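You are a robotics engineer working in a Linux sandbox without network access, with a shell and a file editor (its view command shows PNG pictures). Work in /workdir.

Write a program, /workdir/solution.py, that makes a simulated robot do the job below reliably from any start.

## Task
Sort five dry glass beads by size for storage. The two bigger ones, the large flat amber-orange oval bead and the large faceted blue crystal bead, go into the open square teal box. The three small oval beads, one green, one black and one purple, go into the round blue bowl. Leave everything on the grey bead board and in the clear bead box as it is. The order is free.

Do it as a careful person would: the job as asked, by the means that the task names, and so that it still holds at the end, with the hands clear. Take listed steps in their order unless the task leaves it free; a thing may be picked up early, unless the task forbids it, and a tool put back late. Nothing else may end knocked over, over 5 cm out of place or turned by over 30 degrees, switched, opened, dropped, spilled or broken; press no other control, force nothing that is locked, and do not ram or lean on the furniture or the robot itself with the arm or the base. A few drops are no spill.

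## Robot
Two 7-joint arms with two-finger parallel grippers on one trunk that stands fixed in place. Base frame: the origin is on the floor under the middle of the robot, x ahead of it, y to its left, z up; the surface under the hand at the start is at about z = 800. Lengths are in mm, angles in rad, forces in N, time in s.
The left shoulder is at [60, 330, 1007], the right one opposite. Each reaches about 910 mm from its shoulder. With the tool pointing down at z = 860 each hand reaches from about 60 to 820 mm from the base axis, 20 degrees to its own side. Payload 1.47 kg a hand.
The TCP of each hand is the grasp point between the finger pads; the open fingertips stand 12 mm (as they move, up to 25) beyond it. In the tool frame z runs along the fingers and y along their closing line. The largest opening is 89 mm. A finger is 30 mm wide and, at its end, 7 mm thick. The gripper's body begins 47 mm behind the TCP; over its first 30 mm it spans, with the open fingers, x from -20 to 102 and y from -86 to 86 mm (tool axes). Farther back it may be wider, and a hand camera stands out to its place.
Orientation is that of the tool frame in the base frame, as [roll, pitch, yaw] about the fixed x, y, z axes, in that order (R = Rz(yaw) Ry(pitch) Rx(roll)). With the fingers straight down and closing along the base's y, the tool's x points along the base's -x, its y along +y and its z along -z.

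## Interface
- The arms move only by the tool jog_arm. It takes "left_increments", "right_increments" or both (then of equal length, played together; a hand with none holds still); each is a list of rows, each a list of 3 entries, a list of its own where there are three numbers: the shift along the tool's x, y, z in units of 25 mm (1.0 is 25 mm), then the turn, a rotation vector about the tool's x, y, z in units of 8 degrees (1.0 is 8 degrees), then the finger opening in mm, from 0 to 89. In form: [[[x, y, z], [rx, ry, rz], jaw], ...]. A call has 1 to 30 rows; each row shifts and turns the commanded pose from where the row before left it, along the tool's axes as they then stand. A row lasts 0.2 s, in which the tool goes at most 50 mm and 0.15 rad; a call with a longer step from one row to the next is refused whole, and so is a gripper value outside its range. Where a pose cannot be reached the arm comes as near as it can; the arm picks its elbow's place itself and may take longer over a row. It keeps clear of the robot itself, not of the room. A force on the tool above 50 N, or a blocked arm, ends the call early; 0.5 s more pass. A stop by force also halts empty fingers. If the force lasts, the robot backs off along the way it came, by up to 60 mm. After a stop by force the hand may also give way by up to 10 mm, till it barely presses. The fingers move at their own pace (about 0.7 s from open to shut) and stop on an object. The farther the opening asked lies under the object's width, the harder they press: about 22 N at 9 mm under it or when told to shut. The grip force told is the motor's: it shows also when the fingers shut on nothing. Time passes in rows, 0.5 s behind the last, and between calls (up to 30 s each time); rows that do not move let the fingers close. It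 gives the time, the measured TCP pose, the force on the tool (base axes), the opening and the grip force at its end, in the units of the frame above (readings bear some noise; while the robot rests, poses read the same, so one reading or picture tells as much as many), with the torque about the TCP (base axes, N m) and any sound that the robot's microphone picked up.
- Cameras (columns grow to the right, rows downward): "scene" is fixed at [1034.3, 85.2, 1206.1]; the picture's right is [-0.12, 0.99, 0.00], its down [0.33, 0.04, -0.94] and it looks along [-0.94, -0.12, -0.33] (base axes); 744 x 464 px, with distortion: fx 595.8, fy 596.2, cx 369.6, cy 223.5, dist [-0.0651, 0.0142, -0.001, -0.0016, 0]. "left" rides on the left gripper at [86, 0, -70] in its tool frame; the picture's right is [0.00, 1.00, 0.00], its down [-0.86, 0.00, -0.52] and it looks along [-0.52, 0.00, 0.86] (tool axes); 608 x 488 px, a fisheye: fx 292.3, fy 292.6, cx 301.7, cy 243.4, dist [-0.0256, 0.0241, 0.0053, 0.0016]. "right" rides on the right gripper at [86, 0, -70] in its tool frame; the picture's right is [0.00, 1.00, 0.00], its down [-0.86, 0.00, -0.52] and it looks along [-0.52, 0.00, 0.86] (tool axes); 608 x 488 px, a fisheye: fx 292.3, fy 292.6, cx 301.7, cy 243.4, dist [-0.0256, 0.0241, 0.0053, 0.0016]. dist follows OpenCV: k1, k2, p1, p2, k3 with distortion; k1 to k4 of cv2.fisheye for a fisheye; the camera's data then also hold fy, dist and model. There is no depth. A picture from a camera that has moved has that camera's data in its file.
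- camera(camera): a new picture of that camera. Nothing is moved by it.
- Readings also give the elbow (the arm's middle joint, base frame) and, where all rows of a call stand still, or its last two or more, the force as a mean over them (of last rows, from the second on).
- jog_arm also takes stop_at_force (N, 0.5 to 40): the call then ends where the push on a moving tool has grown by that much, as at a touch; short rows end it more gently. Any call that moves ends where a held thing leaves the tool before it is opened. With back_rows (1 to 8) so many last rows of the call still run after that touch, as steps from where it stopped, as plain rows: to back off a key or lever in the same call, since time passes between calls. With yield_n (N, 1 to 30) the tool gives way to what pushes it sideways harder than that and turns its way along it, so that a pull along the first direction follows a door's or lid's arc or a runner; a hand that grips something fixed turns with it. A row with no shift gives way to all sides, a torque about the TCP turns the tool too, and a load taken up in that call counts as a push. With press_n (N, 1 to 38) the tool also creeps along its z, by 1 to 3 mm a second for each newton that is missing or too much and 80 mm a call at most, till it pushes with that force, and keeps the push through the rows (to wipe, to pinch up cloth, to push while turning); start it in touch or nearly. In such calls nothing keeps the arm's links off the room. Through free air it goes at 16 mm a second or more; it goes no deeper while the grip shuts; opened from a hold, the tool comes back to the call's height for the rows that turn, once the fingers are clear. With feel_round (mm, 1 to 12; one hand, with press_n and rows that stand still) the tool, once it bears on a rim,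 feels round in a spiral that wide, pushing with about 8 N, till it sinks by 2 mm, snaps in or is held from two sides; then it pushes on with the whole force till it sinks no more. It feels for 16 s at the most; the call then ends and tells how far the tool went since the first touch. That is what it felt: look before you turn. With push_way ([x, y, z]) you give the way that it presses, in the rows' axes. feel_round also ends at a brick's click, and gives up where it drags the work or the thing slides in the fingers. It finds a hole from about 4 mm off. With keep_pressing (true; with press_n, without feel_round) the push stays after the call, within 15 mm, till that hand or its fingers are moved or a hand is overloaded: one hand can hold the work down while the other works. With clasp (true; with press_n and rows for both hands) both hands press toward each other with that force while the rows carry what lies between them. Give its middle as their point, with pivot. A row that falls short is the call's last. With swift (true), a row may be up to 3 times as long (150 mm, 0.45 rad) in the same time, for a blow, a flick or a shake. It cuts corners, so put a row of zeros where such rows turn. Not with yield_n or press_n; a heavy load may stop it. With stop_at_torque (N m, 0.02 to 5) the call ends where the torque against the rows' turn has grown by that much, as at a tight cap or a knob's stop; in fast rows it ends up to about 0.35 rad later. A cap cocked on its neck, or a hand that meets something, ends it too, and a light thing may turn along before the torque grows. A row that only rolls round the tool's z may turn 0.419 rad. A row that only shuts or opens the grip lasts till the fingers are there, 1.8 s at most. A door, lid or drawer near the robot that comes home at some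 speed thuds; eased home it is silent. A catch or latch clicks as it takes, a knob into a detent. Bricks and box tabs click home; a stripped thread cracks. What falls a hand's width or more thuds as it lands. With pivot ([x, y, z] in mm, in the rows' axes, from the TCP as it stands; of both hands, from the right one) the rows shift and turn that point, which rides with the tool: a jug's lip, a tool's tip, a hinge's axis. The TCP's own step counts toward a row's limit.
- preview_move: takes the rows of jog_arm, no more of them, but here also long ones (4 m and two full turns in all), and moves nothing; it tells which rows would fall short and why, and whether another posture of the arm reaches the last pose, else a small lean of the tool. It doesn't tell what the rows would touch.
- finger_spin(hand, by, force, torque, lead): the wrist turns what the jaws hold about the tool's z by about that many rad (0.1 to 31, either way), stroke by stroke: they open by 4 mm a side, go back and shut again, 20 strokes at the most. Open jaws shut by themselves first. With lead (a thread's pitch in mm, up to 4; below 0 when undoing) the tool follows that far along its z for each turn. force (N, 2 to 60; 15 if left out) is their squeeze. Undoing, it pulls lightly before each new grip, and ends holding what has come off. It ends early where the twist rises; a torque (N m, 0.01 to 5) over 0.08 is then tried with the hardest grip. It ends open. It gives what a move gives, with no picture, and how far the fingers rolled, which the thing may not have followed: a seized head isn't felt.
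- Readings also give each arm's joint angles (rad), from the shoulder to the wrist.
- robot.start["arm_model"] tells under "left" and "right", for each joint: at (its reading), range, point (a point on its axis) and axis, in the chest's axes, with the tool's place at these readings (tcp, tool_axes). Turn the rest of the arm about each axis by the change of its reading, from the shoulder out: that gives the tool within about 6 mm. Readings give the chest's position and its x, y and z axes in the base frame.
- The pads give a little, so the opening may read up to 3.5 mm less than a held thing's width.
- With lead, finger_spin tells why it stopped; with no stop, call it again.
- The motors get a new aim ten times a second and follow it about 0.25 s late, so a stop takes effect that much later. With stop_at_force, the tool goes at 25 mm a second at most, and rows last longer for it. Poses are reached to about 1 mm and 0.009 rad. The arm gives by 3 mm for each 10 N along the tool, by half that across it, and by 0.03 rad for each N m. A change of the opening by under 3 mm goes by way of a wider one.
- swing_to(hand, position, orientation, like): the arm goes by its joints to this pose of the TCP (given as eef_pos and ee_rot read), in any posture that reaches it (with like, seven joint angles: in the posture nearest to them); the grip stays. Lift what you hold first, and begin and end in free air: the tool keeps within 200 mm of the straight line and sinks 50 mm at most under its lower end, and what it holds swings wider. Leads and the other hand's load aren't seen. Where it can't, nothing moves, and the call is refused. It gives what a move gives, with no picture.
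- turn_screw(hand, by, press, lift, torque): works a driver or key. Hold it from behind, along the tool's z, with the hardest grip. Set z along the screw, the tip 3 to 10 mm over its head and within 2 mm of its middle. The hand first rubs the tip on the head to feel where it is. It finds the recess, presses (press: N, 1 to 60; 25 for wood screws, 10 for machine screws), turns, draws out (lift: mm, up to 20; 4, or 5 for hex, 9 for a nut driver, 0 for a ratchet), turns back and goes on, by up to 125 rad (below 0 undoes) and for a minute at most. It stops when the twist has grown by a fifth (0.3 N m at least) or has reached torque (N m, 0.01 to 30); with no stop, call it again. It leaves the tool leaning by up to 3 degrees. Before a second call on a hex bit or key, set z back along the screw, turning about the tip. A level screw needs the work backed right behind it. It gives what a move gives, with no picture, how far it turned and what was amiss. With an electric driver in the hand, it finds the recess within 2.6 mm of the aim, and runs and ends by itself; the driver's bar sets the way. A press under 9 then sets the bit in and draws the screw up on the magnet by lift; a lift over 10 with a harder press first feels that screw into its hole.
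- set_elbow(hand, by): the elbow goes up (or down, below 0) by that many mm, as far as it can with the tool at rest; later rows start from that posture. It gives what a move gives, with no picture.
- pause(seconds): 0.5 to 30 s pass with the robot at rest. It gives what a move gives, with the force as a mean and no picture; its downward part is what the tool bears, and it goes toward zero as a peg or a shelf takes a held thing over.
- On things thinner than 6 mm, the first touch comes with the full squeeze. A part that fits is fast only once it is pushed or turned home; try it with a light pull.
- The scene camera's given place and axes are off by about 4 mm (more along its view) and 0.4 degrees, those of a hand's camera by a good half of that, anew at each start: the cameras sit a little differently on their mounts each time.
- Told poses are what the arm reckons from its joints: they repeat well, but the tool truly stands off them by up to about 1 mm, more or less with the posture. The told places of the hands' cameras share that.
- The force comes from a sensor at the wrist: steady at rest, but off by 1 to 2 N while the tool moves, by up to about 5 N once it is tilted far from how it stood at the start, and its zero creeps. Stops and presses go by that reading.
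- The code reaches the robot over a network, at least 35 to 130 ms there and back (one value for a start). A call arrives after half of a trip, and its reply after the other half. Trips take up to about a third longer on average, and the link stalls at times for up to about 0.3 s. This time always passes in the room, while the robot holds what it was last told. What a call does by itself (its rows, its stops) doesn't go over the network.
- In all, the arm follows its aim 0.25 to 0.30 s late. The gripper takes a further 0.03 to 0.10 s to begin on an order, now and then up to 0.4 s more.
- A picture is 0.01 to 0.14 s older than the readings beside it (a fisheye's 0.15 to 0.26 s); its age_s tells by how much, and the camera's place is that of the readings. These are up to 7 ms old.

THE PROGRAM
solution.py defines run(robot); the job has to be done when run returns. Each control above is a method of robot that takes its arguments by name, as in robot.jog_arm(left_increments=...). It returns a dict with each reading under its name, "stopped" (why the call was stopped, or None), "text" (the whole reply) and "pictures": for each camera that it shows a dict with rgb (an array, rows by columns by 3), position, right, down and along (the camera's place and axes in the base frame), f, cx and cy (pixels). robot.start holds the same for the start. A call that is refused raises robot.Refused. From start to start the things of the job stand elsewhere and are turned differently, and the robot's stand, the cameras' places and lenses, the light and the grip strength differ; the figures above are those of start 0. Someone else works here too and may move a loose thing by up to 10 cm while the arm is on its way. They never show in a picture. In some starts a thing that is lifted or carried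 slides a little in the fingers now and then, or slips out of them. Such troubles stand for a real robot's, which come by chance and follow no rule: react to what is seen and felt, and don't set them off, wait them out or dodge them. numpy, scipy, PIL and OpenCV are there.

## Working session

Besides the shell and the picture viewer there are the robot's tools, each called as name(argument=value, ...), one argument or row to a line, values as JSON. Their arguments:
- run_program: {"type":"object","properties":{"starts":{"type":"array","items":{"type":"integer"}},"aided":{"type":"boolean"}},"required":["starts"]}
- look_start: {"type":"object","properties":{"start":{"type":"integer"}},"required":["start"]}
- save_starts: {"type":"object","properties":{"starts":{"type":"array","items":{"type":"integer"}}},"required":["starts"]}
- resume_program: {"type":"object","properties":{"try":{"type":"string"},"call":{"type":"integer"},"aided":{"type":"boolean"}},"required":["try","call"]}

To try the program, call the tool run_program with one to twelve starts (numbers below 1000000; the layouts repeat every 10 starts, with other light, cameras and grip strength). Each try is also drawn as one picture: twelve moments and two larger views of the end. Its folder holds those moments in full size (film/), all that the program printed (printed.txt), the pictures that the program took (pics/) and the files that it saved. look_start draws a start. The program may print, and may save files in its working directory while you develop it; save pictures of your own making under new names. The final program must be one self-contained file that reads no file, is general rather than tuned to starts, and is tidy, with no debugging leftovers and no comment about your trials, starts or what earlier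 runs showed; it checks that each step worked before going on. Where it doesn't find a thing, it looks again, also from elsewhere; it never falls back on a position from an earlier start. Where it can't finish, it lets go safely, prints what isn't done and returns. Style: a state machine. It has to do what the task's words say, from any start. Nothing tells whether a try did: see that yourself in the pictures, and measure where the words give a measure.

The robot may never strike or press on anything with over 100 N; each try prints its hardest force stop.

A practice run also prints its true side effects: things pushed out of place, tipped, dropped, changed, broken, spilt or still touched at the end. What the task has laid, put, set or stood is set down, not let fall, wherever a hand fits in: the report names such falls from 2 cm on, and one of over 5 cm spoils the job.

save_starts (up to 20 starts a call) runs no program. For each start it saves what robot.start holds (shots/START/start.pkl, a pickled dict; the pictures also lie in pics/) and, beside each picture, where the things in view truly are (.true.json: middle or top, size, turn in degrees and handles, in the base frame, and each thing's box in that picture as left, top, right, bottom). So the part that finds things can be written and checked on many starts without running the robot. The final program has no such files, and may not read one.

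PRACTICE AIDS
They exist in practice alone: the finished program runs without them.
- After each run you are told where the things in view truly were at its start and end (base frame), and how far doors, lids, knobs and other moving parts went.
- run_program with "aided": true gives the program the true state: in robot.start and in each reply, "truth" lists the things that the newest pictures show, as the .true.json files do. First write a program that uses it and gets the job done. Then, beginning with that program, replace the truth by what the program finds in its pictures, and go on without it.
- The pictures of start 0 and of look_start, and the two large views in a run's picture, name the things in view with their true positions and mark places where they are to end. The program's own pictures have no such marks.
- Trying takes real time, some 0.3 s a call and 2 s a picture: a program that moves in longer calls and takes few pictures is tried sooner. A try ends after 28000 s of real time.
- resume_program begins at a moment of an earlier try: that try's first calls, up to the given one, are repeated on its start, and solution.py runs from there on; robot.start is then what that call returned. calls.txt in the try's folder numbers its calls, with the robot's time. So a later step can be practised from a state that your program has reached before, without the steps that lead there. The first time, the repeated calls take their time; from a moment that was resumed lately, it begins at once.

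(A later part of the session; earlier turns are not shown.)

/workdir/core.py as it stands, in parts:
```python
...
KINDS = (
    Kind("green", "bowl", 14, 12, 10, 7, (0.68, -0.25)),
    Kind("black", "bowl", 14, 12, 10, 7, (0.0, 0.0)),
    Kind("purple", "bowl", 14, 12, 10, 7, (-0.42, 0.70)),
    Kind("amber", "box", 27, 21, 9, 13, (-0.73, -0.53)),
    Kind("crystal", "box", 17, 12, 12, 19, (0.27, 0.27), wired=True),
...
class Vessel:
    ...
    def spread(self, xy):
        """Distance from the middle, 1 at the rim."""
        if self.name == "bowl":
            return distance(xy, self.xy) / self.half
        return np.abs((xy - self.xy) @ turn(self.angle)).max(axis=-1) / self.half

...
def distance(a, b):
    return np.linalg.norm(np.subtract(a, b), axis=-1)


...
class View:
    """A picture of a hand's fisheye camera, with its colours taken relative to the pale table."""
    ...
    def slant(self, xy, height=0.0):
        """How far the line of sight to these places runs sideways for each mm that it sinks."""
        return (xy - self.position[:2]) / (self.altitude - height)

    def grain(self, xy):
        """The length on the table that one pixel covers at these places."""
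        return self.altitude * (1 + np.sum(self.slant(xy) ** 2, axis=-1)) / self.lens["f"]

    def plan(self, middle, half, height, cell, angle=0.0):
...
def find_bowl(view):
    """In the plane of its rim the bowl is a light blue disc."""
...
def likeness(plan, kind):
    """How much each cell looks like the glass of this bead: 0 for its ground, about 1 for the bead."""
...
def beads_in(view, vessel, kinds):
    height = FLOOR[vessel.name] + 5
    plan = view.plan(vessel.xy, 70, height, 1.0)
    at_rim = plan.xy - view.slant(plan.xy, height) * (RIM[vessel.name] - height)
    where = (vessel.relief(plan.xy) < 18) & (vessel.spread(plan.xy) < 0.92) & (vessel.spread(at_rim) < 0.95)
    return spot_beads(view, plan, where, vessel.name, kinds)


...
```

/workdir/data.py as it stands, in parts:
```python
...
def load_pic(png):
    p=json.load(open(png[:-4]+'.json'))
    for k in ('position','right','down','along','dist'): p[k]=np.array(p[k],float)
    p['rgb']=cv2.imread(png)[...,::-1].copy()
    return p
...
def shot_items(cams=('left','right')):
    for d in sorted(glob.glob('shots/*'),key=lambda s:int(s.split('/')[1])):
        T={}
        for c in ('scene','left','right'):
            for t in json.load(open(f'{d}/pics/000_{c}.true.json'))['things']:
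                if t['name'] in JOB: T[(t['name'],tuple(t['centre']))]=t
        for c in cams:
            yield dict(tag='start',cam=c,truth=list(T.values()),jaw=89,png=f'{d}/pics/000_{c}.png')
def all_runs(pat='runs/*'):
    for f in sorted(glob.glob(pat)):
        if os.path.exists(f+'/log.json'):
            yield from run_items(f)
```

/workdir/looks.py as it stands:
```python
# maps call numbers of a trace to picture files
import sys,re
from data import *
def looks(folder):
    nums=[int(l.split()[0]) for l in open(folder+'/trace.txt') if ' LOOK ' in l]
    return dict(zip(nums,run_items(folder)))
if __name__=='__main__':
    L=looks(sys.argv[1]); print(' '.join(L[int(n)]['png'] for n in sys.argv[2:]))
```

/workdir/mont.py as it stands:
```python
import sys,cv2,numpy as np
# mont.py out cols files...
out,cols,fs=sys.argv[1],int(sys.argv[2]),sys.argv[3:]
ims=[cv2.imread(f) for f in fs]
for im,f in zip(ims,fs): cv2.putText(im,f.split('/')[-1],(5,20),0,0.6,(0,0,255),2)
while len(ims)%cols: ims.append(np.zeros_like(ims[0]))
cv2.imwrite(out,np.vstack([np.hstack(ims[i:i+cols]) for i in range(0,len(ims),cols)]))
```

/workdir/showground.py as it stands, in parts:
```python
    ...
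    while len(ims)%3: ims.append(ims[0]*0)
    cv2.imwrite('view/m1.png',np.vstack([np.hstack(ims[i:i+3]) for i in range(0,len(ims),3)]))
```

run_program(
  starts=[25,21,24,27,28,29],
  aided=true,
)

```text
start 25: the program ran to its end; ended at 526 s after 290 calls; force stops 0; side effects: none; picture: runs/012_start25/film.png
truly, at the start (base frame, mm): faceted crystal bead middle [630.0, 275.0, 807.0], turned 41.0 degrees; gift box middle [426.0, 92.0, 816.0], turned 39.0 degrees; flat oval glass bead middle [564.0, 290.0, 804.0], turned -71.0 degrees; oval bead middle [580.0, -150.0, 805.0], turned -90.0 degrees; bead bowl middle [584.0, -46.0, 821.0], turned 12.0 degrees; oval bead middle [506.0, -166.0, 805.0], turned 78.0 degrees; oval bead middle [627.0, -297.0, 805.0], turned 36.0 degrees
truly, at the end (base frame, mm): faceted crystal bead middle [396.0, 67.0, 810.0], turned -39.0 degrees; gift box middle [408.0, 76.0, 816.0], turned 39.0 degrees; flat oval glass bead middle [420.0, 98.0, 808.0], turned 16.0 degrees; oval bead middle [574.0, -38.0, 813.0], turned 6.0 degrees; bead bowl middle [586.0, -45.0, 821.0], turned 16.0 degrees; oval bead middle [605.0, -55.0, 814.0], turned -175.0 degrees; oval bead middle [631.0, -372.0, 805.0], turned -169.0 degrees; resin pendant middle [676.0, -397.0, 808.0], turned -90.0 degrees; pewter blank middle [676.0, -455.0, 806.0], turned -90.0 degrees; flower brooch middle [672.0, 545.0, 810.0], turned -90.0 degrees; packet of blue beads middle [701.0, -526.0, 807.0], turned -90.0 degrees; finishing tray middle [701.0, -511.0, 806.0], turned -90.0 degrees; resin pendant middle [726.0, -398.0, 808.0], turned -90.0 degrees; pewter blank middle [726.0, -456.0, 806.0], turned -90.0 degrees; silver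 cuff middle [722.0, 485.0, 816.0], turned 180.0 degrees; repair tray middle [700.0, 550.0, 807.0], turned -90.0 degrees
Not done: the purple bead was not seen in the bowl.

start 21: the program ran to its end; ended at 339 s after 192 calls; force stops 0; side effects: none; picture: runs/012_start21/film.png
truly, at the start (base frame, mm): faceted crystal bead middle [491.0, 224.0, 807.0], turned 36.0 degrees; gift box middle [305.0, 223.0, 816.0], turned -143.0 degrees; flat oval glass bead middle [421.0, 221.0, 804.0], turned 99.0 degrees; oval bead middle [461.0, -134.0, 805.0], turned 139.0 degrees; bead bowl middle [359.0, 66.0, 821.0], turned 179.0 degrees; oval bead middle [397.0, -122.0, 805.0], turned -96.0 degrees; oval bead middle [447.0, -288.0, 805.0], turned -27.0 degrees; resin pendant middle [575.0, -347.0, 808.0], turned -90.0 degrees; head pin middle [638.0, 100.0, 812.0], turned 105.0 degrees; flower glass bead middle [644.0, 104.0, 808.0], turned 18.0 degrees; foil glass bead middle [648.0, 118.0, 809.0], turned -98.0 degrees; heart bead middle [656.0, 131.0, 806.0], turned -82.0 degrees; resin pendant middle [625.0, -347.0, 808.0], turned -90.0 degrees; pewter blank middle [575.0, -405.0, 806.0], turned -90.0 degrees; bronze coin bead middle [664.0, 115.0, 806.0], turned -115.0 degrees
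truly, at the end (base frame, mm): faceted crystal bead middle [292.0, 214.0, 810.0], turned 17.0 degrees; gift box middle [305.0, 223.0, 816.0], turned -143.0 degrees; flat oval glass bead middle [337.0, 220.0, 808.0], turned -95.0 degrees; oval bead middle [346.0, 82.0, 812.0], turned -167.0 degrees; bead bowl middle [358.0, 65.0, 821.0], turned 177.0 degrees; oval bead middle [359.0, 54.0, 812.0], turned -92.0 degrees; oval bead middle [344.0, 54.0, 813.0], turned -135.0 degrees; pewter blank middle [575.0, -405.0, 806.0], turned -90.0 degrees; resin pendant middle [575.0, -347.0, 808.0], turned -90.0 degrees; packet of blue beads middle [600.0, -475.0, 807.0], turned -90.0 degrees; finishing tray middle [600.0, -460.0, 806.0], turned -90.0 degrees; pewter blank middle [625.0, -405.0, 806.0], turned -90.0 degrees; resin pendant middle [625.0, -347.0, 808.0], turned -90.0 degrees; packet of pink beads middle [600.0, -550.0, 807.0], turned -90.0 degrees; repair tray middle [600.0, 600.0, 807.0], turned -90.0 degrees; long packet of beads middle [703.0, 261.0, 803.0], turned -87.0 degrees
truly, parts that move: bead box lid turns from 0 (shut) to 180 (open) degrees: 180 at the start, 180 to 180 on the way, 180 at the end
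Done: the three small beads are in the bowl and the two big ones in the box.

start 24: the program ran to its end; ended at 519 s after 286 calls; force stops 0; side effects: none; picture: runs/012_start24/film.png
truly, at the start (base frame, mm): faceted crystal bead middle [522.0, 281.0, 807.0], turned 20.0 degrees; gift box middle [396.0, 70.0, 816.0], turned 61.0 degrees; flat oval glass bead middle [384.0, 183.0, 804.0], turned -43.0 degrees; oval bead middle [538.0, -175.0, 805.0], turned -100.0 degrees; bead bowl middle [535.0, -9.0, 821.0], turned 90.0 degrees; oval bead middle [507.0, -216.0, 805.0], turned 158.0 degrees; oval bead middle [570.0, -254.0, 805.0], turned -168.0 degrees
truly, at the end (base frame, mm): faceted crystal bead middle [379.0, 75.0, 809.0], turned 75.0 degrees; gift box middle [396.0, 70.0, 816.0], turned 61.0 degrees; flat oval glass bead middle [404.0, 65.0, 808.0], turned -26.0 degrees; oval bead middle [520.0, 19.0, 812.0], turned 75.0 degrees; bead bowl middle [512.0, 22.0, 821.0], turned 97.0 degrees; oval bead middle [503.0, 27.0, 812.0], turned 160.0 degrees; oval bead middle [500.0, 6.0, 812.0], turned 174.0 degrees; resin pendant middle [625.0, -447.0, 808.0], turned -90.0 degrees; flower brooch middle [622.0, 495.0, 810.0], turned -90.0 degrees; pewter blank middle [625.0, -505.0, 806.0], turned -90.0 degrees; repair tray middle [650.0, 500.0, 807.0], turned -90.0 degrees; silver cuff middle [672.0, 435.0, 816.0], turned 180.0 degrees; resin pendant middle [675.0, -447.0, 808.0], turned -90.0 degrees; gold bangle middle [650.0, 565.0, 810.0], turned -90.0 degrees; pewter blank middle [675.0, -505.0, 806.0], turned -90.0 degrees; packet of blue beads middle [650.0, -575.0, 807.0], turned -90.0 degrees
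truly, parts that move: bead box lid turns from 0 (shut) to 180 (open) degrees: 180 at the start, 180 to 180 on the way, 180 at the end
Done: the three small beads are in the bowl and the two big ones in the box.

start 27: the program ran to its end; ended at 469 s after 246 calls; force stops 0; side effects: none; picture: runs/012_start27/film.png
truly, at the start (base frame, mm): faceted crystal bead middle [505.0, 297.0, 807.0], turned -76.0 degrees; gift box middle [509.0, 14.0, 816.0], turned 152.0 degrees; flat oval glass bead middle [424.0, 330.0, 804.0], turned 35.0 degrees; oval bead middle [555.0, -141.0, 805.0], turned 103.0 degrees; bead bowl middle [367.0, -39.0, 821.0], turned -128.0 degrees; oval bead middle [383.0, -170.0, 805.0], turned -64.0 degrees; oval bead middle [529.0, -239.0, 805.0], turned -70.0 degrees; foil glass bead middle [698.0, 68.0, 809.0], turned -98.0 degrees; flower glass bead middle [694.0, 54.0, 808.0], turned 18.0 degrees; heart bead middle [706.0, 81.0, 806.0], turned -82.0 degrees; bronze coin bead middle [714.0, 65.0, 806.0], turned -115.0 degrees; spiral bead middle [726.0, 63.0, 806.0], turned -90.0 degrees; small heart bead middle [717.0, 51.0, 809.0], turned -20.0 degrees; long packet of beads middle [753.0, 211.0, 803.0], turned -87.0 degrees; oval clasp middle [766.0, 83.0, 813.0], turned -85.0 degrees; crystal slider bead middle [772.0, 67.0, 814.0], turned -136.0 degrees
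truly, at the end (base frame, mm): faceted crystal bead middle [512.0, 0.0, 810.0], turned 97.0 degrees; gift box middle [509.0, 14.0, 816.0], turned 152.0 degrees; flat oval glass bead middle [506.0, 42.0, 808.0], turned 61.0 degrees; oval bead middle [371.0, -50.0, 812.0], turned -65.0 degrees; bead bowl middle [367.0, -39.0, 821.0], turned -128.0 degrees; oval bead middle [366.0, -31.0, 812.0], turned 108.0 degrees; resin pendant middle [625.0, -397.0, 808.0], turned -90.0 degrees; pewter blank middle [625.0, -455.0, 806.0], turned -90.0 degrees; flower brooch middle [622.0, 545.0, 810.0], turned -90.0 degrees; packet of blue beads middle [650.0, -525.0, 807.0], turned -90.0 degrees; resin pendant middle [675.0, -397.0, 808.0], turned -90.0 degrees; finishing tray middle [650.0, -510.0, 806.0], turned -90.0 degrees; pewter blank middle [675.0, -455.0, 806.0], turned -90.0 degrees; silver cuff middle [672.0, 485.0, 816.0], turned 180.0 degrees; repair tray middle [650.0, 550.0, 807.0], turned -90.0 degrees; packet of pink beads middle [650.0, -600.0, 807.0], turned -90.0 degrees
Not done: the black bead was not seen in the bowl.

start 28: the program ran to its end; ended at 278 s after 160 calls; force stops 0; side effects: none; picture: runs/012_start28/film.png
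truly, at the start (base frame, mm): faceted crystal bead middle [464.0, 242.0, 807.0], turned 9.0 degrees; gift box middle [478.0, 71.0, 816.0], turned -47.0 degrees; flat oval glass bead middle [423.0, 320.0, 804.0], turned 8.0 degrees; oval bead middle [526.0, -88.0, 805.0], turned -158.0 degrees; bead bowl middle [341.0, 79.0, 821.0], turned -116.0 degrees; oval bead middle [424.0, -59.0, 805.0], turned 89.0 degrees; oval bead middle [466.0, -223.0, 805.0], turned -159.0 degrees; bronze coin bead middle [664.0, 115.0, 806.0], turned -115.0 degrees
truly, at the end (base frame, mm): faceted crystal bead middle [472.0, 64.0, 810.0], turned 166.0 degrees; gift box middle [478.0, 71.0, 816.0], turned -46.0 degrees; flat oval glass bead middle [490.0, 93.0, 808.0], turned 42.0 degrees; oval bead middle [327.0, 76.0, 812.0], turned -154.0 degrees; bead bowl middle [340.0, 80.0, 821.0], turned -118.0 degrees; oval bead middle [327.0, 94.0, 813.0], turned 171.0 degrees; oval bead middle [354.0, 79.0, 812.0], turned 177.0 degrees; pewter blank middle [575.0, -405.0, 806.0], turned -90.0 degrees; resin pendant middle [575.0, -347.0, 808.0], turned -90.0 degrees; packet of blue beads middle [600.0, -475.0, 807.0], turned -90.0 degrees; finishing tray middle [600.0, -460.0, 806.0], turned -90.0 degrees; pewter blank middle [625.0, -405.0, 806.0], turned -90.0 degrees; resin pendant middle [625.0, -347.0, 808.0], turned -90.0 degrees; packet of pink beads middle [600.0, -550.0, 807.0], turned -90.0 degrees; long packet of beads middle [703.0, 261.0, 803.0], turned -87.0 degrees; freshly tied bangle middle [730.0, -480.0, 804.0], turned 180.0 degrees
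truly, parts that move: bead box lid turns from 0 (shut) to 180 (open) degrees: 180 at the start, 180 to 180 on the way, 180 at the end
Done: the three small beads are in the bowl and the two big ones in the box.

start 29: the program ran to its end; ended at 676 s after 358 calls; force stops 0; side effects: none; picture: runs/012_start29/film.png
truly, at the start (base frame, mm): faceted crystal bead middle [612.0, 274.0, 807.0], turned -179.0 degrees; gift box middle [480.0, 124.0, 816.0], turned -164.0 degrees; flat oval glass bead middle [512.0, 227.0, 804.0], turned 48.0 degrees; oval bead middle [571.0, -104.0, 805.0], turned 90.0 degrees; bead bowl middle [504.0, -9.0, 821.0], turned 172.0 degrees; oval bead middle [393.0, -144.0, 805.0], turned -16.0 degrees; oval bead middle [534.0, -244.0, 805.0], turned 137.0 degrees; plain brass bar middle [645.0, 730.0, 803.0], turned -90.0 degrees; flower brooch middle [672.0, 545.0, 810.0], turned -90.0 degrees
truly, at the end (base frame, mm): faceted crystal bead middle [492.0, 125.0, 810.0], turned -50.0 degrees; gift box middle [480.0, 124.0, 816.0], turned -164.0 degrees; flat oval glass bead middle [474.0, 127.0, 808.0], turned 23.0 degrees; oval bead middle [505.0, 2.0, 812.0], turned -71.0 degrees; bead bowl middle [506.0, -9.0, 821.0], turned 172.0 degrees; oval bead middle [418.0, 15.0, 806.0], turned -77.0 degrees; oval bead middle [506.0, -20.0, 813.0], turned 48.0 degrees; resin pendant middle [675.0, -397.0, 808.0], turned -90.0 degrees; pewter blank middle [675.0, -455.0, 806.0], turned -90.0 degrees; flower brooch middle [672.0, 545.0, 810.0], turned -90.0 degrees; packet of blue beads middle [700.0, -525.0, 807.0], turned -90.0 degrees; finishing tray middle [700.0, -510.0, 806.0], turned -90.0 degrees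; resin pendant middle [725.0, -397.0, 808.0], turned -90.0 degrees; pewter blank middle [725.0, -455.0, 806.0], turned -90.0 degrees; silver cuff middle [722.0, 485.0, 816.0], turned -180.0 degrees; repair tray middle [700.0, 550.0, 807.0], turned -90.0 degrees
truly, parts that move: cleaner start key slides from 0 (shut) to 2 (open) mm: -0 at the start, -0 to -0 on the way, -0 at the end
Not done: the black bead was not seen in the bowl.
```

```bash
cd /workdir && cat evalall.txt; for s in 21 24 25 27 28 29; do grep SEQ runs/012_start$s/trace.txt; done; cat > tr.sh <<'E'
#!/bin/bash
# short trace: tr.sh folder from to
awk -v a=$2 -v b=$3 '{ if ($1 ~ /^[0-9]+$/) n=$1; if (n>=a && n<=b) print }' $1/trace.txt | sed -E 's/ q [-0-9. ]+ F/ F/; s/stopped in row.*/TOUCH/; s/np.float64//g; s/(\.[0-9])[0-9]{3,}/\1/g' | cut -c1-170
E
chmod +x tr.sh; grep -n "DROPPED\|STATE search" runs/012_start25/trace.txt | head -30; grep -n -B3 "DROPPED" runs/012_start2[579]/trace.txt | grep -v "^--" | cut -c1-110 | grep -A1 "g 2[0-9]" | grep -B1 DROPPED | grep -v "^--"
```

```text
/workdir/core.py:141: RuntimeWarning: overflow encountered in multiply
  return cv2.distanceTransform((~mask).astype(np.uint8), cv2.DIST_L2, 5) * cell <= reach
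bowl good 405 [0.55 0.99 1.11 1.16] bad [('011_start25/076_right.png', 0.43, 33, False), ('007_start14/073_right.png', 0.42, 12, False), ('011_start23/196_left.png', 0.32, 16, False), ('007_start16/008_right.png', 0.31, 34, False), ('005_start16/009_right.png', 0.3, 15, False), ('011_start20/009_left.png', 0.26, 567, False), ('011_start23/063_left.png', 0.26, 23, False), ('011_start23/048_left.png', 0.21, 17, False)]
box good 347 [0.62 1.   1.29 1.47] bad [('011_start22/100_right.png', 0.67, 171, False), ('005_start17/089_right.png', 0.61, 42, False), ('005_start17/078_right.png', 0.59, 41, False), ('011_start22/182_left.png', 0.57, 104, False), ('005_start16/210_left.png', 0.46, 686, False), ('011_start22/007_left.png', 0.41, 27, False), ('005_start9/038_right.png', 0.21, 95, False), ('007_start12/008_right.png', 0.15, 28, False)]
beads good 660
  false black 007_start15/pics/158_left.png 0.85 64 verify [662. -66.]
  false black 007_start13/pics/097_right.png 0.83 74 line_up [450.  31.]
  false black 011_start25/pics/182_right.png 0.78 75 aim [661. -63.]
  false black 011_start23/pics/010_left.png 0.66 138 survey [452.  30.]
  false black 011_start25/pics/255_right.png 0.61 66 check [651. -49.]
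  false amber 011_start22/pics/028_right.png 0.58 405 line_up [ 647. -108.]
  false black 007_start15/pics/113_left.png 0.57 304 line_up [624. 272.]
  false black 011_start23/pics/141_left.png 0.54 61 check [603.  68.]
  false black 007_start13/pics/095_right.png 0.53 74 line_up [451.  32.]
  false black 011_start25/pics/255_right.png 0.51 72 check [650. -30.]
  false amber 011_start22/pics/146_right.png 0.49 402 line_up [ 645. -106.]
  false black 011_start25/pics/255_right.png 0.43 84 check [650.  -8.]
  false black 011_start23/pics/006_right.png 0.43 359 survey [572. 240.]
  false black 011_start23/pics/211_left.png 0.41 129 line_up [620. -68.]
  false black 011_start23/pics/090_right.png 0.41 54 aim [456.  11.]
SEQ survey choose aim:gr grasp carry line_up choose search choose check choose aim:bl OK aim:pu grasp carry choose search choose aim:pu grasp carry line_up choose search choose check choose aim:am grasp carry choose search choose aim:am grasp carry choose search choose check choose aim:cr grasp carry choose search choose aim:cr grasp carry choose search choose aim:cr OK verify finish
SEQ survey choose aim:gr grasp carry choose search choose aim:gr make_room choose aim:gr grasp choose aim:gr grasp choose aim:gr make_room choose aim:gr grasp choose aim:gr grasp carry choose search choose aim:gr OK aim:bl OK aim:pu grasp carry choose search choose aim:pu grasp carry choose search choose aim:pu OK aim:am grasp carry line_up choose search choose check choose aim:cr grasp carry choose search choose aim:cr grasp carry choose search choose aim:cr OK verify finish
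SEQ survey choose aim:gr grasp carry line_up choose search choose check choose aim:bl OK search choose aim:bl choose search choose aim:bl choose search choose aim:bl choose search choose aim:bl check choose aim:bl choose search choose aim:bl choose search choose check choose aim:pu grasp carry choose search choose aim:pu grasp carry choose search choose aim:pu grasp choose aim:pu grasp choose aim:pu grasp choose aim:pu grasp choose aim:pu grasp choose aim:pu grasp choose aim:am grasp carry choose search choose aim:am grasp carry line_up choose search choose check choose aim:cr grasp carry choose search choose aim:cr grasp carry choose search choose aim:cr make_room choose aim:cr OK verify finish
SEQ survey choose aim:gr grasp choose aim:gr grasp carry choose search choose aim:gr grasp carry choose search choose aim:gr OK aim:bl grasp carry choose search choose aim:bl grasp carry choose search choose aim:bl choose search choose aim:bl check choose search choose aim:bl choose search choose aim:bl choose search choose aim:bl choose search choose aim:bl check choose aim:pu grasp carry line_up choose search choose check choose aim:am grasp carry line_up choose search choose check choose aim:cr grasp carry choose search choose check choose verify finish
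SEQ survey choose aim:gr OK aim:bl grasp carry choose search choose check choose aim:pu OK aim:am grasp carry choose search choose check choose aim:cr grasp carry choose search choose aim:cr grasp carry choose search choose aim:cr OK verify finish
SEQ survey choose aim:gr grasp carry choose search choose aim:gr OK aim:bl grasp carry choose search choose aim:bl grasp choose aim:bl choose search choose aim:bl choose search choose aim:bl choose search choose aim:pu grasp carry choose search choose aim:pu grasp carry choose search choose aim:pu OK aim:am grasp carry choose search choose aim:am grasp carry line_up choose search choose check choose aim:cr grasp carry choose search choose aim:cr grasp carry choose search choose aim:cr OK verify finish
31:  DROPPED green
33:STATE search green right 
74:STATE search black right 
84:STATE search black right 
94:STATE search black right 
104:STATE search black right 
125:STATE search black right 
135:STATE search black right 
166:  DROPPED purple
168:STATE search purple right 
187:  DROPPED purple
189:STATE search purple right 
270:  DROPPED amber
272:STATE search amber left 
295:  DROPPED amber
297:STATE search amber left 
324:  DROPPED crystal
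326:STATE search crystal left 
349:  DROPPED crystal
351:STATE search crystal left 
runs/012_start25/trace.txt-30-  24 r t=43.9 [586.3, -33.0, 874.0] yaw 1.487 w 0.0 g 20.4 q 1.0 0.6 -0.6 1.6 0.
runs/012_start25/trace.txt:31:  DROPPED green
runs/012_start25/trace.txt-165-  116 r t=234.1 [614.1, -245.8, 873.9] yaw 0.7 w 0.0 g 20.9 q 0.9 0.6 -0.9 1.8 
runs/012_start25/trace.txt:166:  DROPPED purple
runs/012_start25/trace.txt-186-  130 r t=259.6 [607.6, -265.1, 873.3] yaw -3.063 w 0.0 g 22.6 q -0.3 0.4 0.4 1
runs/012_start25/trace.txt:187:  DROPPED purple
runs/012_start25/trace.txt-269-  188 l t=358.6 [412.0, 107.3, 874.0] yaw -0.887 w 0.0 g 22.7 q 0.8 -0.0 -0.2 2
runs/012_start25/trace.txt:270:  DROPPED amber
runs/012_start25/trace.txt-294-  205 l t=386.6 [414.1, 83.3, 874.6] yaw -2.459 w 0.0 g 22.7 q 0.8 0.0 -0.2 2.3
runs/012_start25/trace.txt:295:  DROPPED amber
runs/012_start27/trace.txt-42-  34 r t=58.8 [499.7, -84.1, 874.1] yaw 1.665 w 0.0 g 20.6 q 1.1 0.3 -0.7 2.0 0.
runs/012_start27/trace.txt:43:  DROPPED green
runs/012_start27/trace.txt-63-  48 r t=82.1 [424.3, -131.1, 874.6] yaw 2.007 w 0.0 g 20.0 q 1.0 -0.1 -0.5 2.4 
runs/012_start27/trace.txt:64:  DROPPED green
runs/012_start27/trace.txt-113-  84 r t=138.8 [380.8, -110.9, 873.6] yaw 2.266 w 0.0 g 23.1 q 1.0 -0.1 -0.4 2.
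runs/012_start27/trace.txt:114:  DROPPED black
runs/012_start27/trace.txt-134-  98 r t=160.7 [385.5, -87.8, 873.5] yaw 2.438 w 0.0 g 21.6 q 0.9 -0.1 -0.3 2.4
runs/012_start27/trace.txt:135:  DROPPED black
runs/012_start27/trace.txt-265-  197 r t=387.9 [363.9, -29.8, 874.5] yaw 1.918 w 0.0 g 20.8 q 0.7 -0.0 0.1 2.3
runs/012_start27/trace.txt:266:  DROPPED purple
runs/012_start27/trace.txt-295-  217 l t=420.4 [502.1, 0.6, 873.9] yaw -2.037 w 0.0 g 22.7 q 2.9 -0.7 -2.0 1.8
runs/012_start27/trace.txt:296:  DROPPED amber
runs/012_start29/trace.txt-27-  22 r t=46.5 [538.1, -67.1, 873.0] yaw 1.49 w 0.0 g 21.0 q 1.3 0.5 -0.9 1.8 0.5
runs/012_start29/trace.txt:28:  DROPPED green
runs/012_start29/trace.txt-77-  58 r t=106.7 [488.9, -85.9, 874.4] yaw 2.269 w 0.0 g 20.1 q 1.4 0.3 -1.0 2.1 0
runs/012_start29/trace.txt:78:  DROPPED black
runs/012_start29/trace.txt-256-  215 r t=449.0 [526.1, -172.2, 874.0] yaw 2.098 w 0.0 g 20.9 q 1.0 0.2 -0.7 2.
runs/012_start29/trace.txt:257:  DROPPED purple
runs/012_start29/trace.txt-277-  229 r t=471.0 [548.6, -218.2, 873.3] yaw 1.739 w 0.0 g 22.6 q 1.0 0.3 -0.8 2.
runs/012_start29/trace.txt:278:  DROPPED purple
runs/012_start29/trace.txt-330-  268 l t=537.8 [498.8, 261.1, 874.2] yaw -2.48 w 0.0 g 23.0 q 1.9 -1.1 -1.4 2.
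runs/012_start29/trace.txt:331:  DROPPED amber
runs/012_start29/trace.txt-355-  285 l t=565.7 [464.5, 119.2, 874.1] yaw -2.856 w 0.0 g 22.6 q 2.3 -1.1 -1.5 2
runs/012_start29/trace.txt:356:  DROPPED amber
```

```bash
cd /workdir && ./tr.sh runs/012_start25 44 62 | grep -v "^  [0-9]* r t"; echo ...; ./tr.sh runs/012_start25 128 162; echo ======27; ./tr.sh runs/012_start27 98 132 | grep -v "^  [0-9]* r t"; echo =====29; ./tr.sh runs/012_start29 58 92
```

```text
STATE set_down black right Spot(xy=array([595.9, -49.8]), heading=-0.5, opening=18.0, height=(12.6))
STATE check black right 
  50 LOOK r bowl(587,-43) s1.22 e2.3; green@bowl(576,-36) s1.00 e2.6
  52 LOOK r bowl(587,-43) s1.22 e2.1; green@bowl(575,-37) s1.00 e1.6
  54 LOOK r bowl(587,-42) s1.22 e2.7; green@bowl(573,-34) s1.00 e3.8; purple@table(628,-294) s1.00 e3.2
STATE choose black right 
STATE search black right 
  56 LOOK r black@table(658,-62) s1.00 e53.6; bowl(586,-42) s1.22 e2.7; green@bowl(575,-35) s1.00 e3.3; purple@table(627,-297) s1.00 e0.0
STATE choose black right 
  58 SWING r t=110.5 [419.0, -189.2, 1020.6] [-3.138, -0.004, 3.142] [-2.098, 0.375, 2.566, 2.194, -0.211, 1.278, -2.58] [51.1, -402.1, 1295.9] None
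STATE aim black right 
  60 LOOK r bowl(585,-43) s1.22 e2.0; green@bowl(574,-35) s1.00 e2.9; purple@table(627,-293) s1.00 e4.2
STATE choose black right 
STATE search black right 
  62 LOOK r bowl(585,-44) s1.22 e1.6; green@bowl(573,-36) s1.00 e2.2; purple@table(626,-295) s1.00 e1.8
...
  128 r t=256.4 [608.0, -301.9, 874.1] yaw -3.051 w 12.0 g 27.9 F -0.4  
STATE carry purple right 
  129 r t=257.9 [607.4, -265.5, 873.2] yaw -3.063 w 21.6 g 0.1 F -0.4  
  130 r t=259.6 [607.6, -265.1, 873.3] yaw -3.063 w 0.0 g 22.6 F 0.1  
  DROPPED purple
STATE choose purple right 
STATE search purple right 
  131 r t=260.8 [633.5, -270.1, 939.7] yaw 2.97 w 88.8 g 0.1 F -0.2  
  132 LOOK r bowl(585,-45) s1.22 e1.0; green@bowl(576,-33) s1.00 e5.7; purple@table(633,-372) s1.00 e1.7
STATE choose purple right 
STATE aim purple right 
  133 r t=264.4 [632.8, -371.0, 900.8] yaw 3.138 w 29.7 g 0.2 F -0.1  
  134 LOOK r purple@table(633,-371) s1.00 e2.3
  135 r t=266.6 [632.9, -371.3, 873.4] yaw -3.138 w 29.7 g 0.1 F -0.1  
  136 LOOK r purple@table(633,-371) s1.00 e2.3
STATE grasp purple right Spot(xy=array([ 632.9, -370.8]), heading=(-0.0), opening=30, height=0.0)
  137 r t=268.7 [632.9, -371.4, 874.6] yaw 3.137 w 29.7 g 0.0 F 0.1  
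  138 r t=271.6 [633.5, -371.3, 837.6] yaw 3.137 w 29.7 g 0.0 F 0.4 TOUCH
STATE choose purple right 
STATE aim purple right 
  139 r t=273.4 [632.6, -371.1, 873.8] yaw 3.136 w 29.7 g 0.0 F -0.3  
  140 r t=275.0 [633.0, -370.7, 900.2] yaw 2.62 w 29.7 g 0.1 F 0.0  
  141 LOOK r purple@table(633,-371) s1.00 e2.0
  142 r t=277.1 [633.1, -370.8, 873.4] yaw 2.623 w 29.7 g 0.0 F -0.3  
  143 LOOK r purple@table(632,-371) s1.00 e1.7
STATE grasp purple right Spot(xy=array([ 632.3, -371.0]), heading=(-0.5), opening=30, height=0.0)
  144 r t=279.1 [632.7, -371.8, 874.6] yaw 2.615 w 29.7 g 0.1 F 0.0  
  145 r t=281.9 [632.5, -371.3, 838.0] yaw 2.614 w 29.7 g 0.1 F 0.7 TOUCH
STATE choose purple right 
STATE aim purple right 
  146 r t=283.4 [631.8, -371.7, 873.9] yaw 2.614 w 29.7 g 0.1 F 0.1  
  147 r t=287.5 [632.7, -370.7, 899.2] yaw 0.607 w 29.7 g 0.1 F -0.1  
  148 LOOK r purple@table(631,-371) s1.00 e0.9
  149 r t=289.7 [630.4, -371.4, 874.2] yaw 0.525 w 29.7 g 0.1 F -0.4  
  150 LOOK r purple@table(630,-371) s1.00 e1.6
STATE grasp purple right Spot(xy=array([ 630.0, -370.6 ]), heading=(-2.6), opening=30, height=0.0)
  151 r t=291.5 [630.1, -370.2, 874.2] yaw 0.527 w 29.7 g 0.1 F 0.0  
  152 r t=294.4 [630.5, -371.1, 838.4] yaw 0.527 w 29.7 g 0.2 F 0.8 TOUCH
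STATE choose purple right 
STATE aim purple right 
  153 r t=295.9 [629.8, -370.2, 873.5] yaw 0.525 w 29.7 g 0.0 F -0.3  
  154 r t=299.2 [629.9, -370.7, 899.7] yaw 2.094 w 29.7 g 0.0 F -0.1  
  155 LOOK r purple@table(632,-372) s1.00 e0.9
  156 r t=301.2 [632.1, -371.6, 873.9] yaw 2.013 w 29.7 g 0.0 F -0.4  
  157 LOOK r purple@table(632,-371) s1.00 e1.1
STATE grasp purple right Spot(xy=array([ 631.6, -371.1]), heading=(-1.1), opening=30, height=0.0)
  158 r t=303.3 [631.0, -371.3, 874.3] yaw 2.004 w 29.7 g 0.3 F -0.1  
  159 r t=306.3 [632.6, -370.7, 837.9] yaw 2.004 w 29.7 g 0.1 F 0.5 TOUCH
STATE choose purple right 
STATE aim purple right 
  160 r t=308.0 [631.3, -370.9, 873.9] yaw 2.004 w 29.7 g 0.0 F -0.3  
  161 r t=310.1 [632.3, -371.2, 900.1] yaw 1.129 w 29.7 g 0.1 F -0.3  
  162 LOOK r purple@table(631,-371) s1.00 e1.3
======27
  DROPPED black
STATE choose black right 
STATE search black right 
  100 LOOK r bowl(365,-39) s1.22 e2.0; box(507,14) s1.53 e2.3; green@bowl(370,-47) s1.00 e0.6
  102 LOOK r black@table(303,12) s0.72 e89.3; bowl(365,-38) s1.22 e2.2; box(506,16) s1.53 e3.7; green@bowl(369,-46) s1.00 e1.5; purple@table(527,-237) s1.00 e2.8
STATE choose black right 
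STATE aim black right 
  104 LOOK r box(511,14) s1.53 e1.8
STATE choose black right 
STATE search black right 
  106 LOOK r amber@table(420,328) s1.00 e4.6; bowl(365,-37) s1.22 e2.8; crystal@table(504,292) s0.89 e5.0; green@bowl(370,-46) s1.00 e0.6
  108 LOOK r bowl(365,-38) s1.22 e2.2; box(507,14) s1.53 e2.0; green@bowl(370,-47) s1.00 e0.4; purple@table(527,-238) s1.00 e2.3
  110 LOOK r amber@table(423,330) s1.00 e1.4; bowl(366,-38) s1.22 e1.4; box(509,15) s1.53 e0.9; crystal@table(508,295) s0.62 e3.2; green@bowl(371,-46) s1.00 e0.8; purple@
  112 LOOK r crystal@table(507,294) s1.00 e4.1; purple@table(528,-240) s1.00 e1.6
  114 l t=197.0 [446.1, 269.7, 1020.0] yaw 3.14 w 88.7 g 0.0 F -0.2  
  115 LOOK l amber@table(421,329) s1.00 e2.7; bowl(366,-36) s1.22 e2.8; box(506,11) s1.53 e3.9; crystal@table(506,295) s1.00 e2.6
  116 l t=200.4 [379.7, 399.8, 1019.2] yaw -2.641 w 88.7 g 0.1 F 0.0  
  118 LOOK r bowl(366,-39) s1.22 e1.0; box(507,16) s1.53 e3.1; purple@table(528,-237) s1.00 e1.8
  120 LOOK r bowl(366,-37) s1.22 e2.4; box(509,17) s1.53 e3.1; crystal@table(508,296) s0.93 e2.7; green@bowl(371,-46) s1.00 e1.7
  122 LOOK r bowl(367,-38) s1.22 e0.9; box(508,14) s1.53 e1.3; green@bowl(370,-47) s1.00 e0.5
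  124 LOOK r bowl(366,-38) s1.22 e1.3; green@bowl(369,-46) s1.00 e1.1
  126 LOOK r box(507,16) s1.59 e2.3; purple@table(528,-240) s1.00 e1.0
  128 LOOK r black@box(494,59) s0.82 e162.9; bowl(366,-38) s1.22 e1.3; box(508,14) s1.59 e1.3; green@bowl(369,-47) s1.00 e1.3
STATE choose black right 
STATE aim black left 
  130 l t=237.8 [494.7, 59.4, 902.2] yaw -3.142 w 29.6 g 0.1 F 0.3  
  131 LOOK l black@bowl(379,-45) s0.67 e9.1; bowl(366,-39) s1.22 e1.1; box(507,14) s1.59 e1.7; green@bowl(370,-48) s1.00 e0.9; purple@table(528,-238) s0.71 e1.1
STATE check black left 
  132 l t=242.0 [391.8, -39.6, 898.9] yaw 3.142 w 88.7 g 0.1 F 0.1  
=====29
  58 r t=106.7 [488.9, -85.9, 874.4] yaw 2.269 w 0.0 g 20.1 F -0.2  
  DROPPED black
STATE choose black right 
STATE search black right 
  59 r t=108.6 [513.9, -90.4, 939.7] yaw 2.97 w 88.9 g 0.0 F -0.2  
  60 LOOK r bowl(506,-9) s1.23 e1.7; box(481,125) s1.64 e1.7; green@bowl(507,3) s1.00 e2.0; purple@table(535,-247) s1.00 e2.6
  61 r t=113.5 [484.7, -111.9, 1020.3] yaw 1.396 w 88.9 g 0.0 F -0.3  
  62 LOOK r bowl(506,-8) s1.23 e1.0; green@bowl(506,4) s1.00 e1.7; purple@table(534,-244) s1.00 e0.5
  63 r t=118.5 [566.4, -0.1, 1018.9] yaw 3.136 w 88.9 g 0.1 F -0.2  
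  64 LOOK r amber@table(514,225) s1.00 e2.5; bowl(506,-9) s1.23 e2.0; box(482,123) s1.64 e1.7; crystal@table(613,269) s0.41 e5.0; green@bowl(507,2) s1.00 e2.1; purple@tab
  65 r t=122.1 [395.5, -1.1, 1019.4] yaw -3.138 w 88.9 g 0.0 F -0.2  
  66 LOOK r amber@table(513,227) s1.00 e0.5; bowl(504,-8) s1.23 e2.2; box(480,124) s1.64 e0.6; crystal@table(611,271) s0.72 e3.5; green@bowl(506,2) s1.00 e1.5; purple@tab
  67 r t=126.3 [445.4, -268.8, 1020.2] yaw 3.138 w 88.9 g 0.0 F -0.1  
  68 LOOK r bowl(506,-11) s1.23 e4.0; box(483,124) s1.64 e3.1; purple@table(537,-246) s1.00 e3.1
  69 r t=129.7 [380.7, -400.5, 1021.7] yaw 2.641 w 88.9 g 0.0 F 0.1  
  70 l t=132.1 [445.4, 271.4, 1019.7] yaw -3.138 w 88.9 g 0.0 F 0.0  
  71 LOOK l amber@table(513,226) s1.00 e1.4; bowl(506,-7) s1.23 e0.2; box(482,123) s1.64 e2.6; crystal@table(611,270) s1.00 e4.5
  72 l t=136.4 [529.9, -4.4, 940.7] yaw -2.971 w 88.9 g 0.1 F 0.3  
  73 LOOK l amber@table(513,226) s1.00 e1.3; bowl(506,-7) s1.23 e0.4; box(481,125) s1.64 e1.2; crystal@table(610,269) s0.63 e5.1; green@bowl(507,4) s1.00 e2.2; purple@tab
  74 l t=141.8 [504.8, 16.3, 938.1] yaw -1.569 w 88.9 g 0.0 F 0.0  
  75 LOOK l bowl(507,-6) s1.23 e1.6; box(482,128) s1.64 e4.0; green@bowl(507,6) s1.00 e3.6
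  76 l t=146.6 [479.7, -3.5, 940.2] yaw -0.175 w 88.9 g 0.0 F -0.4  
  77 LOOK l amber@table(512,229) s1.00 e2.1; bowl(506,-6) s1.23 e1.2; box(480,126) s1.64 e2.3; green@bowl(505,5) s1.00 e2.4; purple@table(534,-244) s1.00 e0.3
  78 l t=153.4 [505.8, 131.7, 940.7] yaw -2.974 w 88.9 g 0.0 F 0.0  
  79 LOOK l amber@table(512,228) s1.00 e1.1; black@box(505,169) s0.87 e166.3; bowl(506,-6) s1.23 e0.6; box(481,125) s1.64 e1.7; green@bowl(507,3) s1.00 e2.4
STATE choose black left 
STATE aim black left 
  80 l t=156.3 [504.7, 168.8, 900.4] yaw -2.789 w 29.6 g 0.1 F -0.3  
  81 LOOK l black@box(505,169) s0.65 e165.7; bowl(505,-5) s1.23 e2.0; box(481,125) s1.64 e1.1; green@bowl(507,3) s1.00 e1.6
  82 l t=158.8 [504.7, 169.8, 873.3] yaw -2.79 w 29.6 g 0.1 F -0.2  
  83 LOOK l black@box(504,169) s0.72 e165.7; bowl(503,-6) s1.23 e3.3; box(480,124) s1.64 e0.4
STATE grasp black left Spot(xy=array([503.6 , 168.7]), heading=(0.3), opening=30, height=3.5)
  84 l t=161.3 [503.7, 167.8, 874.3] yaw -2.791 w 29.6 g 0.1 F -0.3  
  85 l t=163.2 [503.5, 167.3, 856.5] yaw -2.792 w 29.6 g 0.0 F 0.8 TOUCH
STATE choose black left 
STATE aim black left 
  86 l t=164.5 [503.2, 167.7, 873.2] yaw -2.792 w 29.6 g 0.0 F -0.3  
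  87 l t=165.9 [504.1, 168.5, 900.2] yaw 3.052 w 29.6 g 0.1 F -0.3  
  88 LOOK l amber@table(513,228) s1.00 e1.4; bowl(507,-8) s1.23 e1.5; box(482,123) s1.64 e2.5
STATE choose black left 
STATE search black left 
  89 l t=169.0 [531.3, 173.2, 940.3] yaw -2.967 w 88.5 g 0.1 F -0.1  
  90 LOOK l amber@table(513,227) s1.00 e0.8; bowl(506,-6) s1.23 e0.9; box(480,124) s1.64 e0.5; crystal@table(610,271) s1.00 e3.4; green@bowl(507,3) s1.00 e1.7
  91 l t=174.2 [501.2, 193.7, 1020.2] yaw -1.396 w 88.5 g 0.1 F -0.2  
  92 LOOK l amber@table(512,228) s1.00 e0.6; crystal@table(611,271) s1.00 e3.0
```

```bash
cd /workdir && python mont.py view/m2.png 3 $(python looks.py runs/012_start25 50 52 54) $(python looks.py runs/012_start27 100 122 128) $(python looks.py runs/012_start29 60 73 81)
```

```text
(no output)
```

View /workdir/view/m2.png

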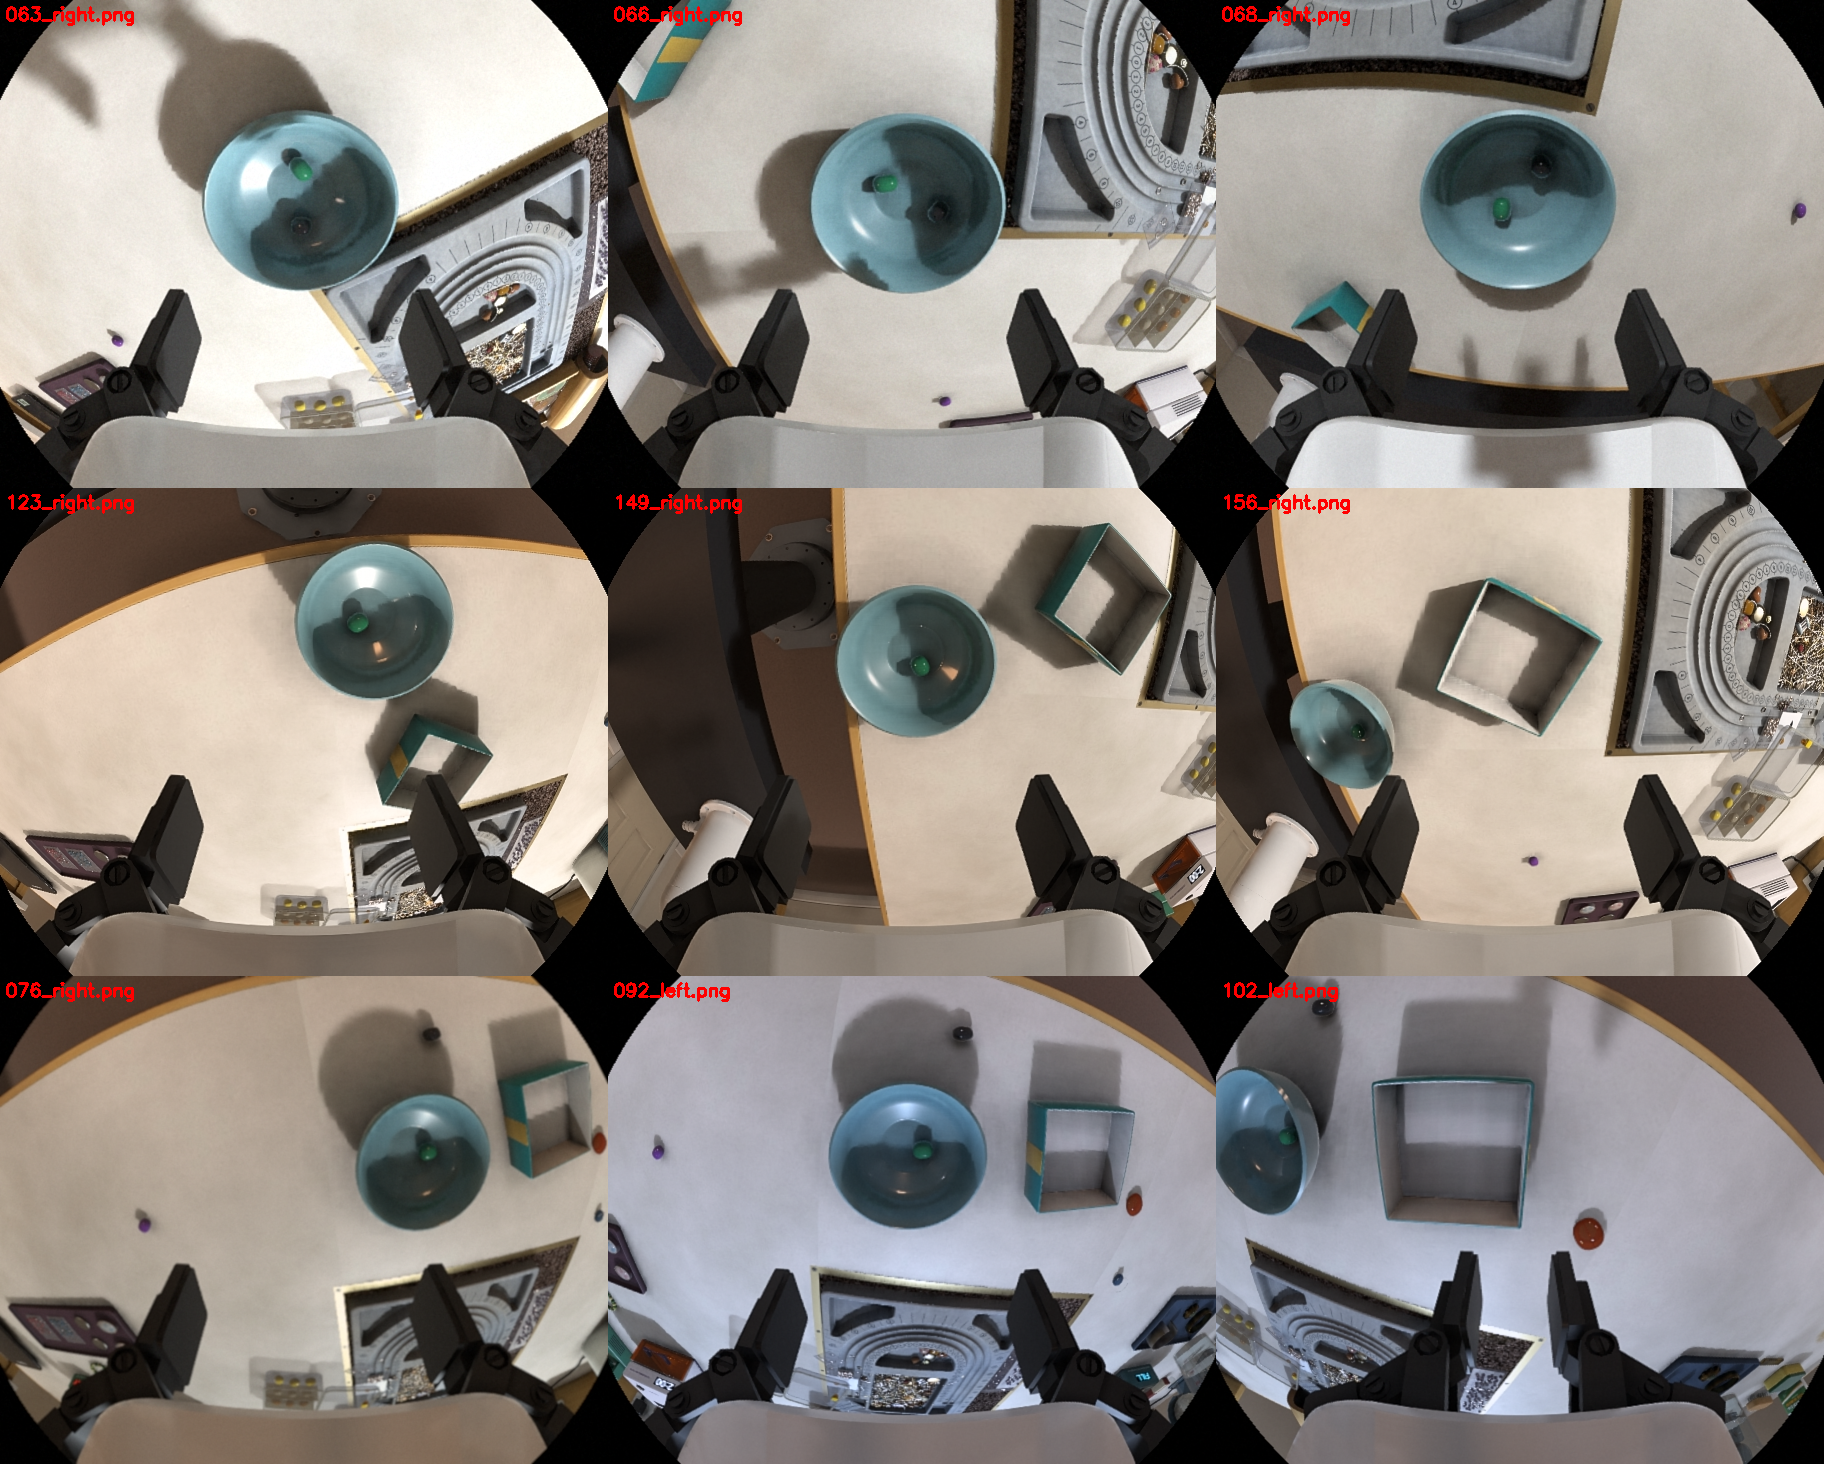

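```bash
cd /workdir && cat > black_data.py <<'E'
# collects plans of the bowl (with or without the black bead) from all runs
import sys,pickle
from multiprocessing import Pool
from data import *; import core; from core import *
cv2.setNumThreads(1)
def job(it):
    B=[t for t in it['truth'] if t['name']=='bead bowl']
    if not B: return None
    p=load_pic(it['png']); v=View(p,it["jaw"],np.zeros(6)); c=np.array(B[0]['centre'][:2],float)
    if v.grain(c)>1.6: return None
    bowl=find_bowl(v)
    if bowl.score<0.5 or distance(bowl.xy,c)>12: return None
    beads=[]
    for t in it['truth']:
        P=np.array(t['centre'][:2],float)
        if t['name']=='oval bead' and distance(P,c)<40 and 808<t['centre'][2]<830:
            P=P+bowl.xy-c; pl=v.plan(P,7,12.,1.)
            g,pu=(np.percentile(likeness(pl,KINDS[i]),85) for i in (0,2))
            beads.append((P,g,pu))
    return dict(it,bowl=bowl,beads=beads,truth=None)
if __name__=='__main__':
    items=list(shot_items())+list(all_runs('runs/*'))
    with Pool() as Pl: R=[r for r in Pl.map(job,items,8) if r]
    pickle.dump(R,open('bowlviews.pkl','wb')); print(len(items),len(R))
E
time python black_data.py; cat > black_show.py <<'E'
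import pickle,sys
from data import *; from core import *
R=pickle.load(open('bowlviews.pkl','rb')); out=[]
for r in R:
    for P,g,pu in r['beads']:
        if g<0.25 and pu<0.25:
            v=View(load_pic(r['png']),r['jaw'],np.zeros(6)); pl=v.plan(P,20,12.,.4)
            if pl.valid[distance(pl.xy,P)<9].mean()<.99 or r['bowl'].spread(P-v.slant(P,12.)*29)>0.9: continue
            f=[b for b in beads_in(v,r['bowl'],KINDS[:3]) if b.kind.name=='black' and distance(b.xy,P)<9]
            G=pl.light+(pl.a-pl.b)/3; rgb=np.exp(np.dstack([G+pl.b,G,G-pl.a]))
            im=cv2.resize(np.clip(rgb*600,0,255).astype(np.uint8),(110,110)); s=f[0].score if f else 0
            cv2.putText(im,'%.2f %s'%(s,r['png'][5:].replace('_start','/').replace('/pics','')[:10]),(1,10),0,0.35,(0,0,255),1); out.append((s,im))
out.sort(key=lambda o:o[0]); print(len(out),np.percentile([o[0] for o in out],[5,10,20,30,50]))
ims=[o[1] for o in out[:128]]
while len(ims)%16: ims.append(ims[0]*0)
cv2.imwrite('view/m1.png',np.vstack([np.hstack(ims[i:i+16]) for i in range(0,len(ims),16)]))
E
time python black_show.py
```

```text
1772 883
448 [0.         0.         0.         0.         0.54885318]
real	0m53.590s
user	1m40.207s
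sys	0m4.481s

real	0m34.720s
user	0m33.798s
sys	0m1.089s
```

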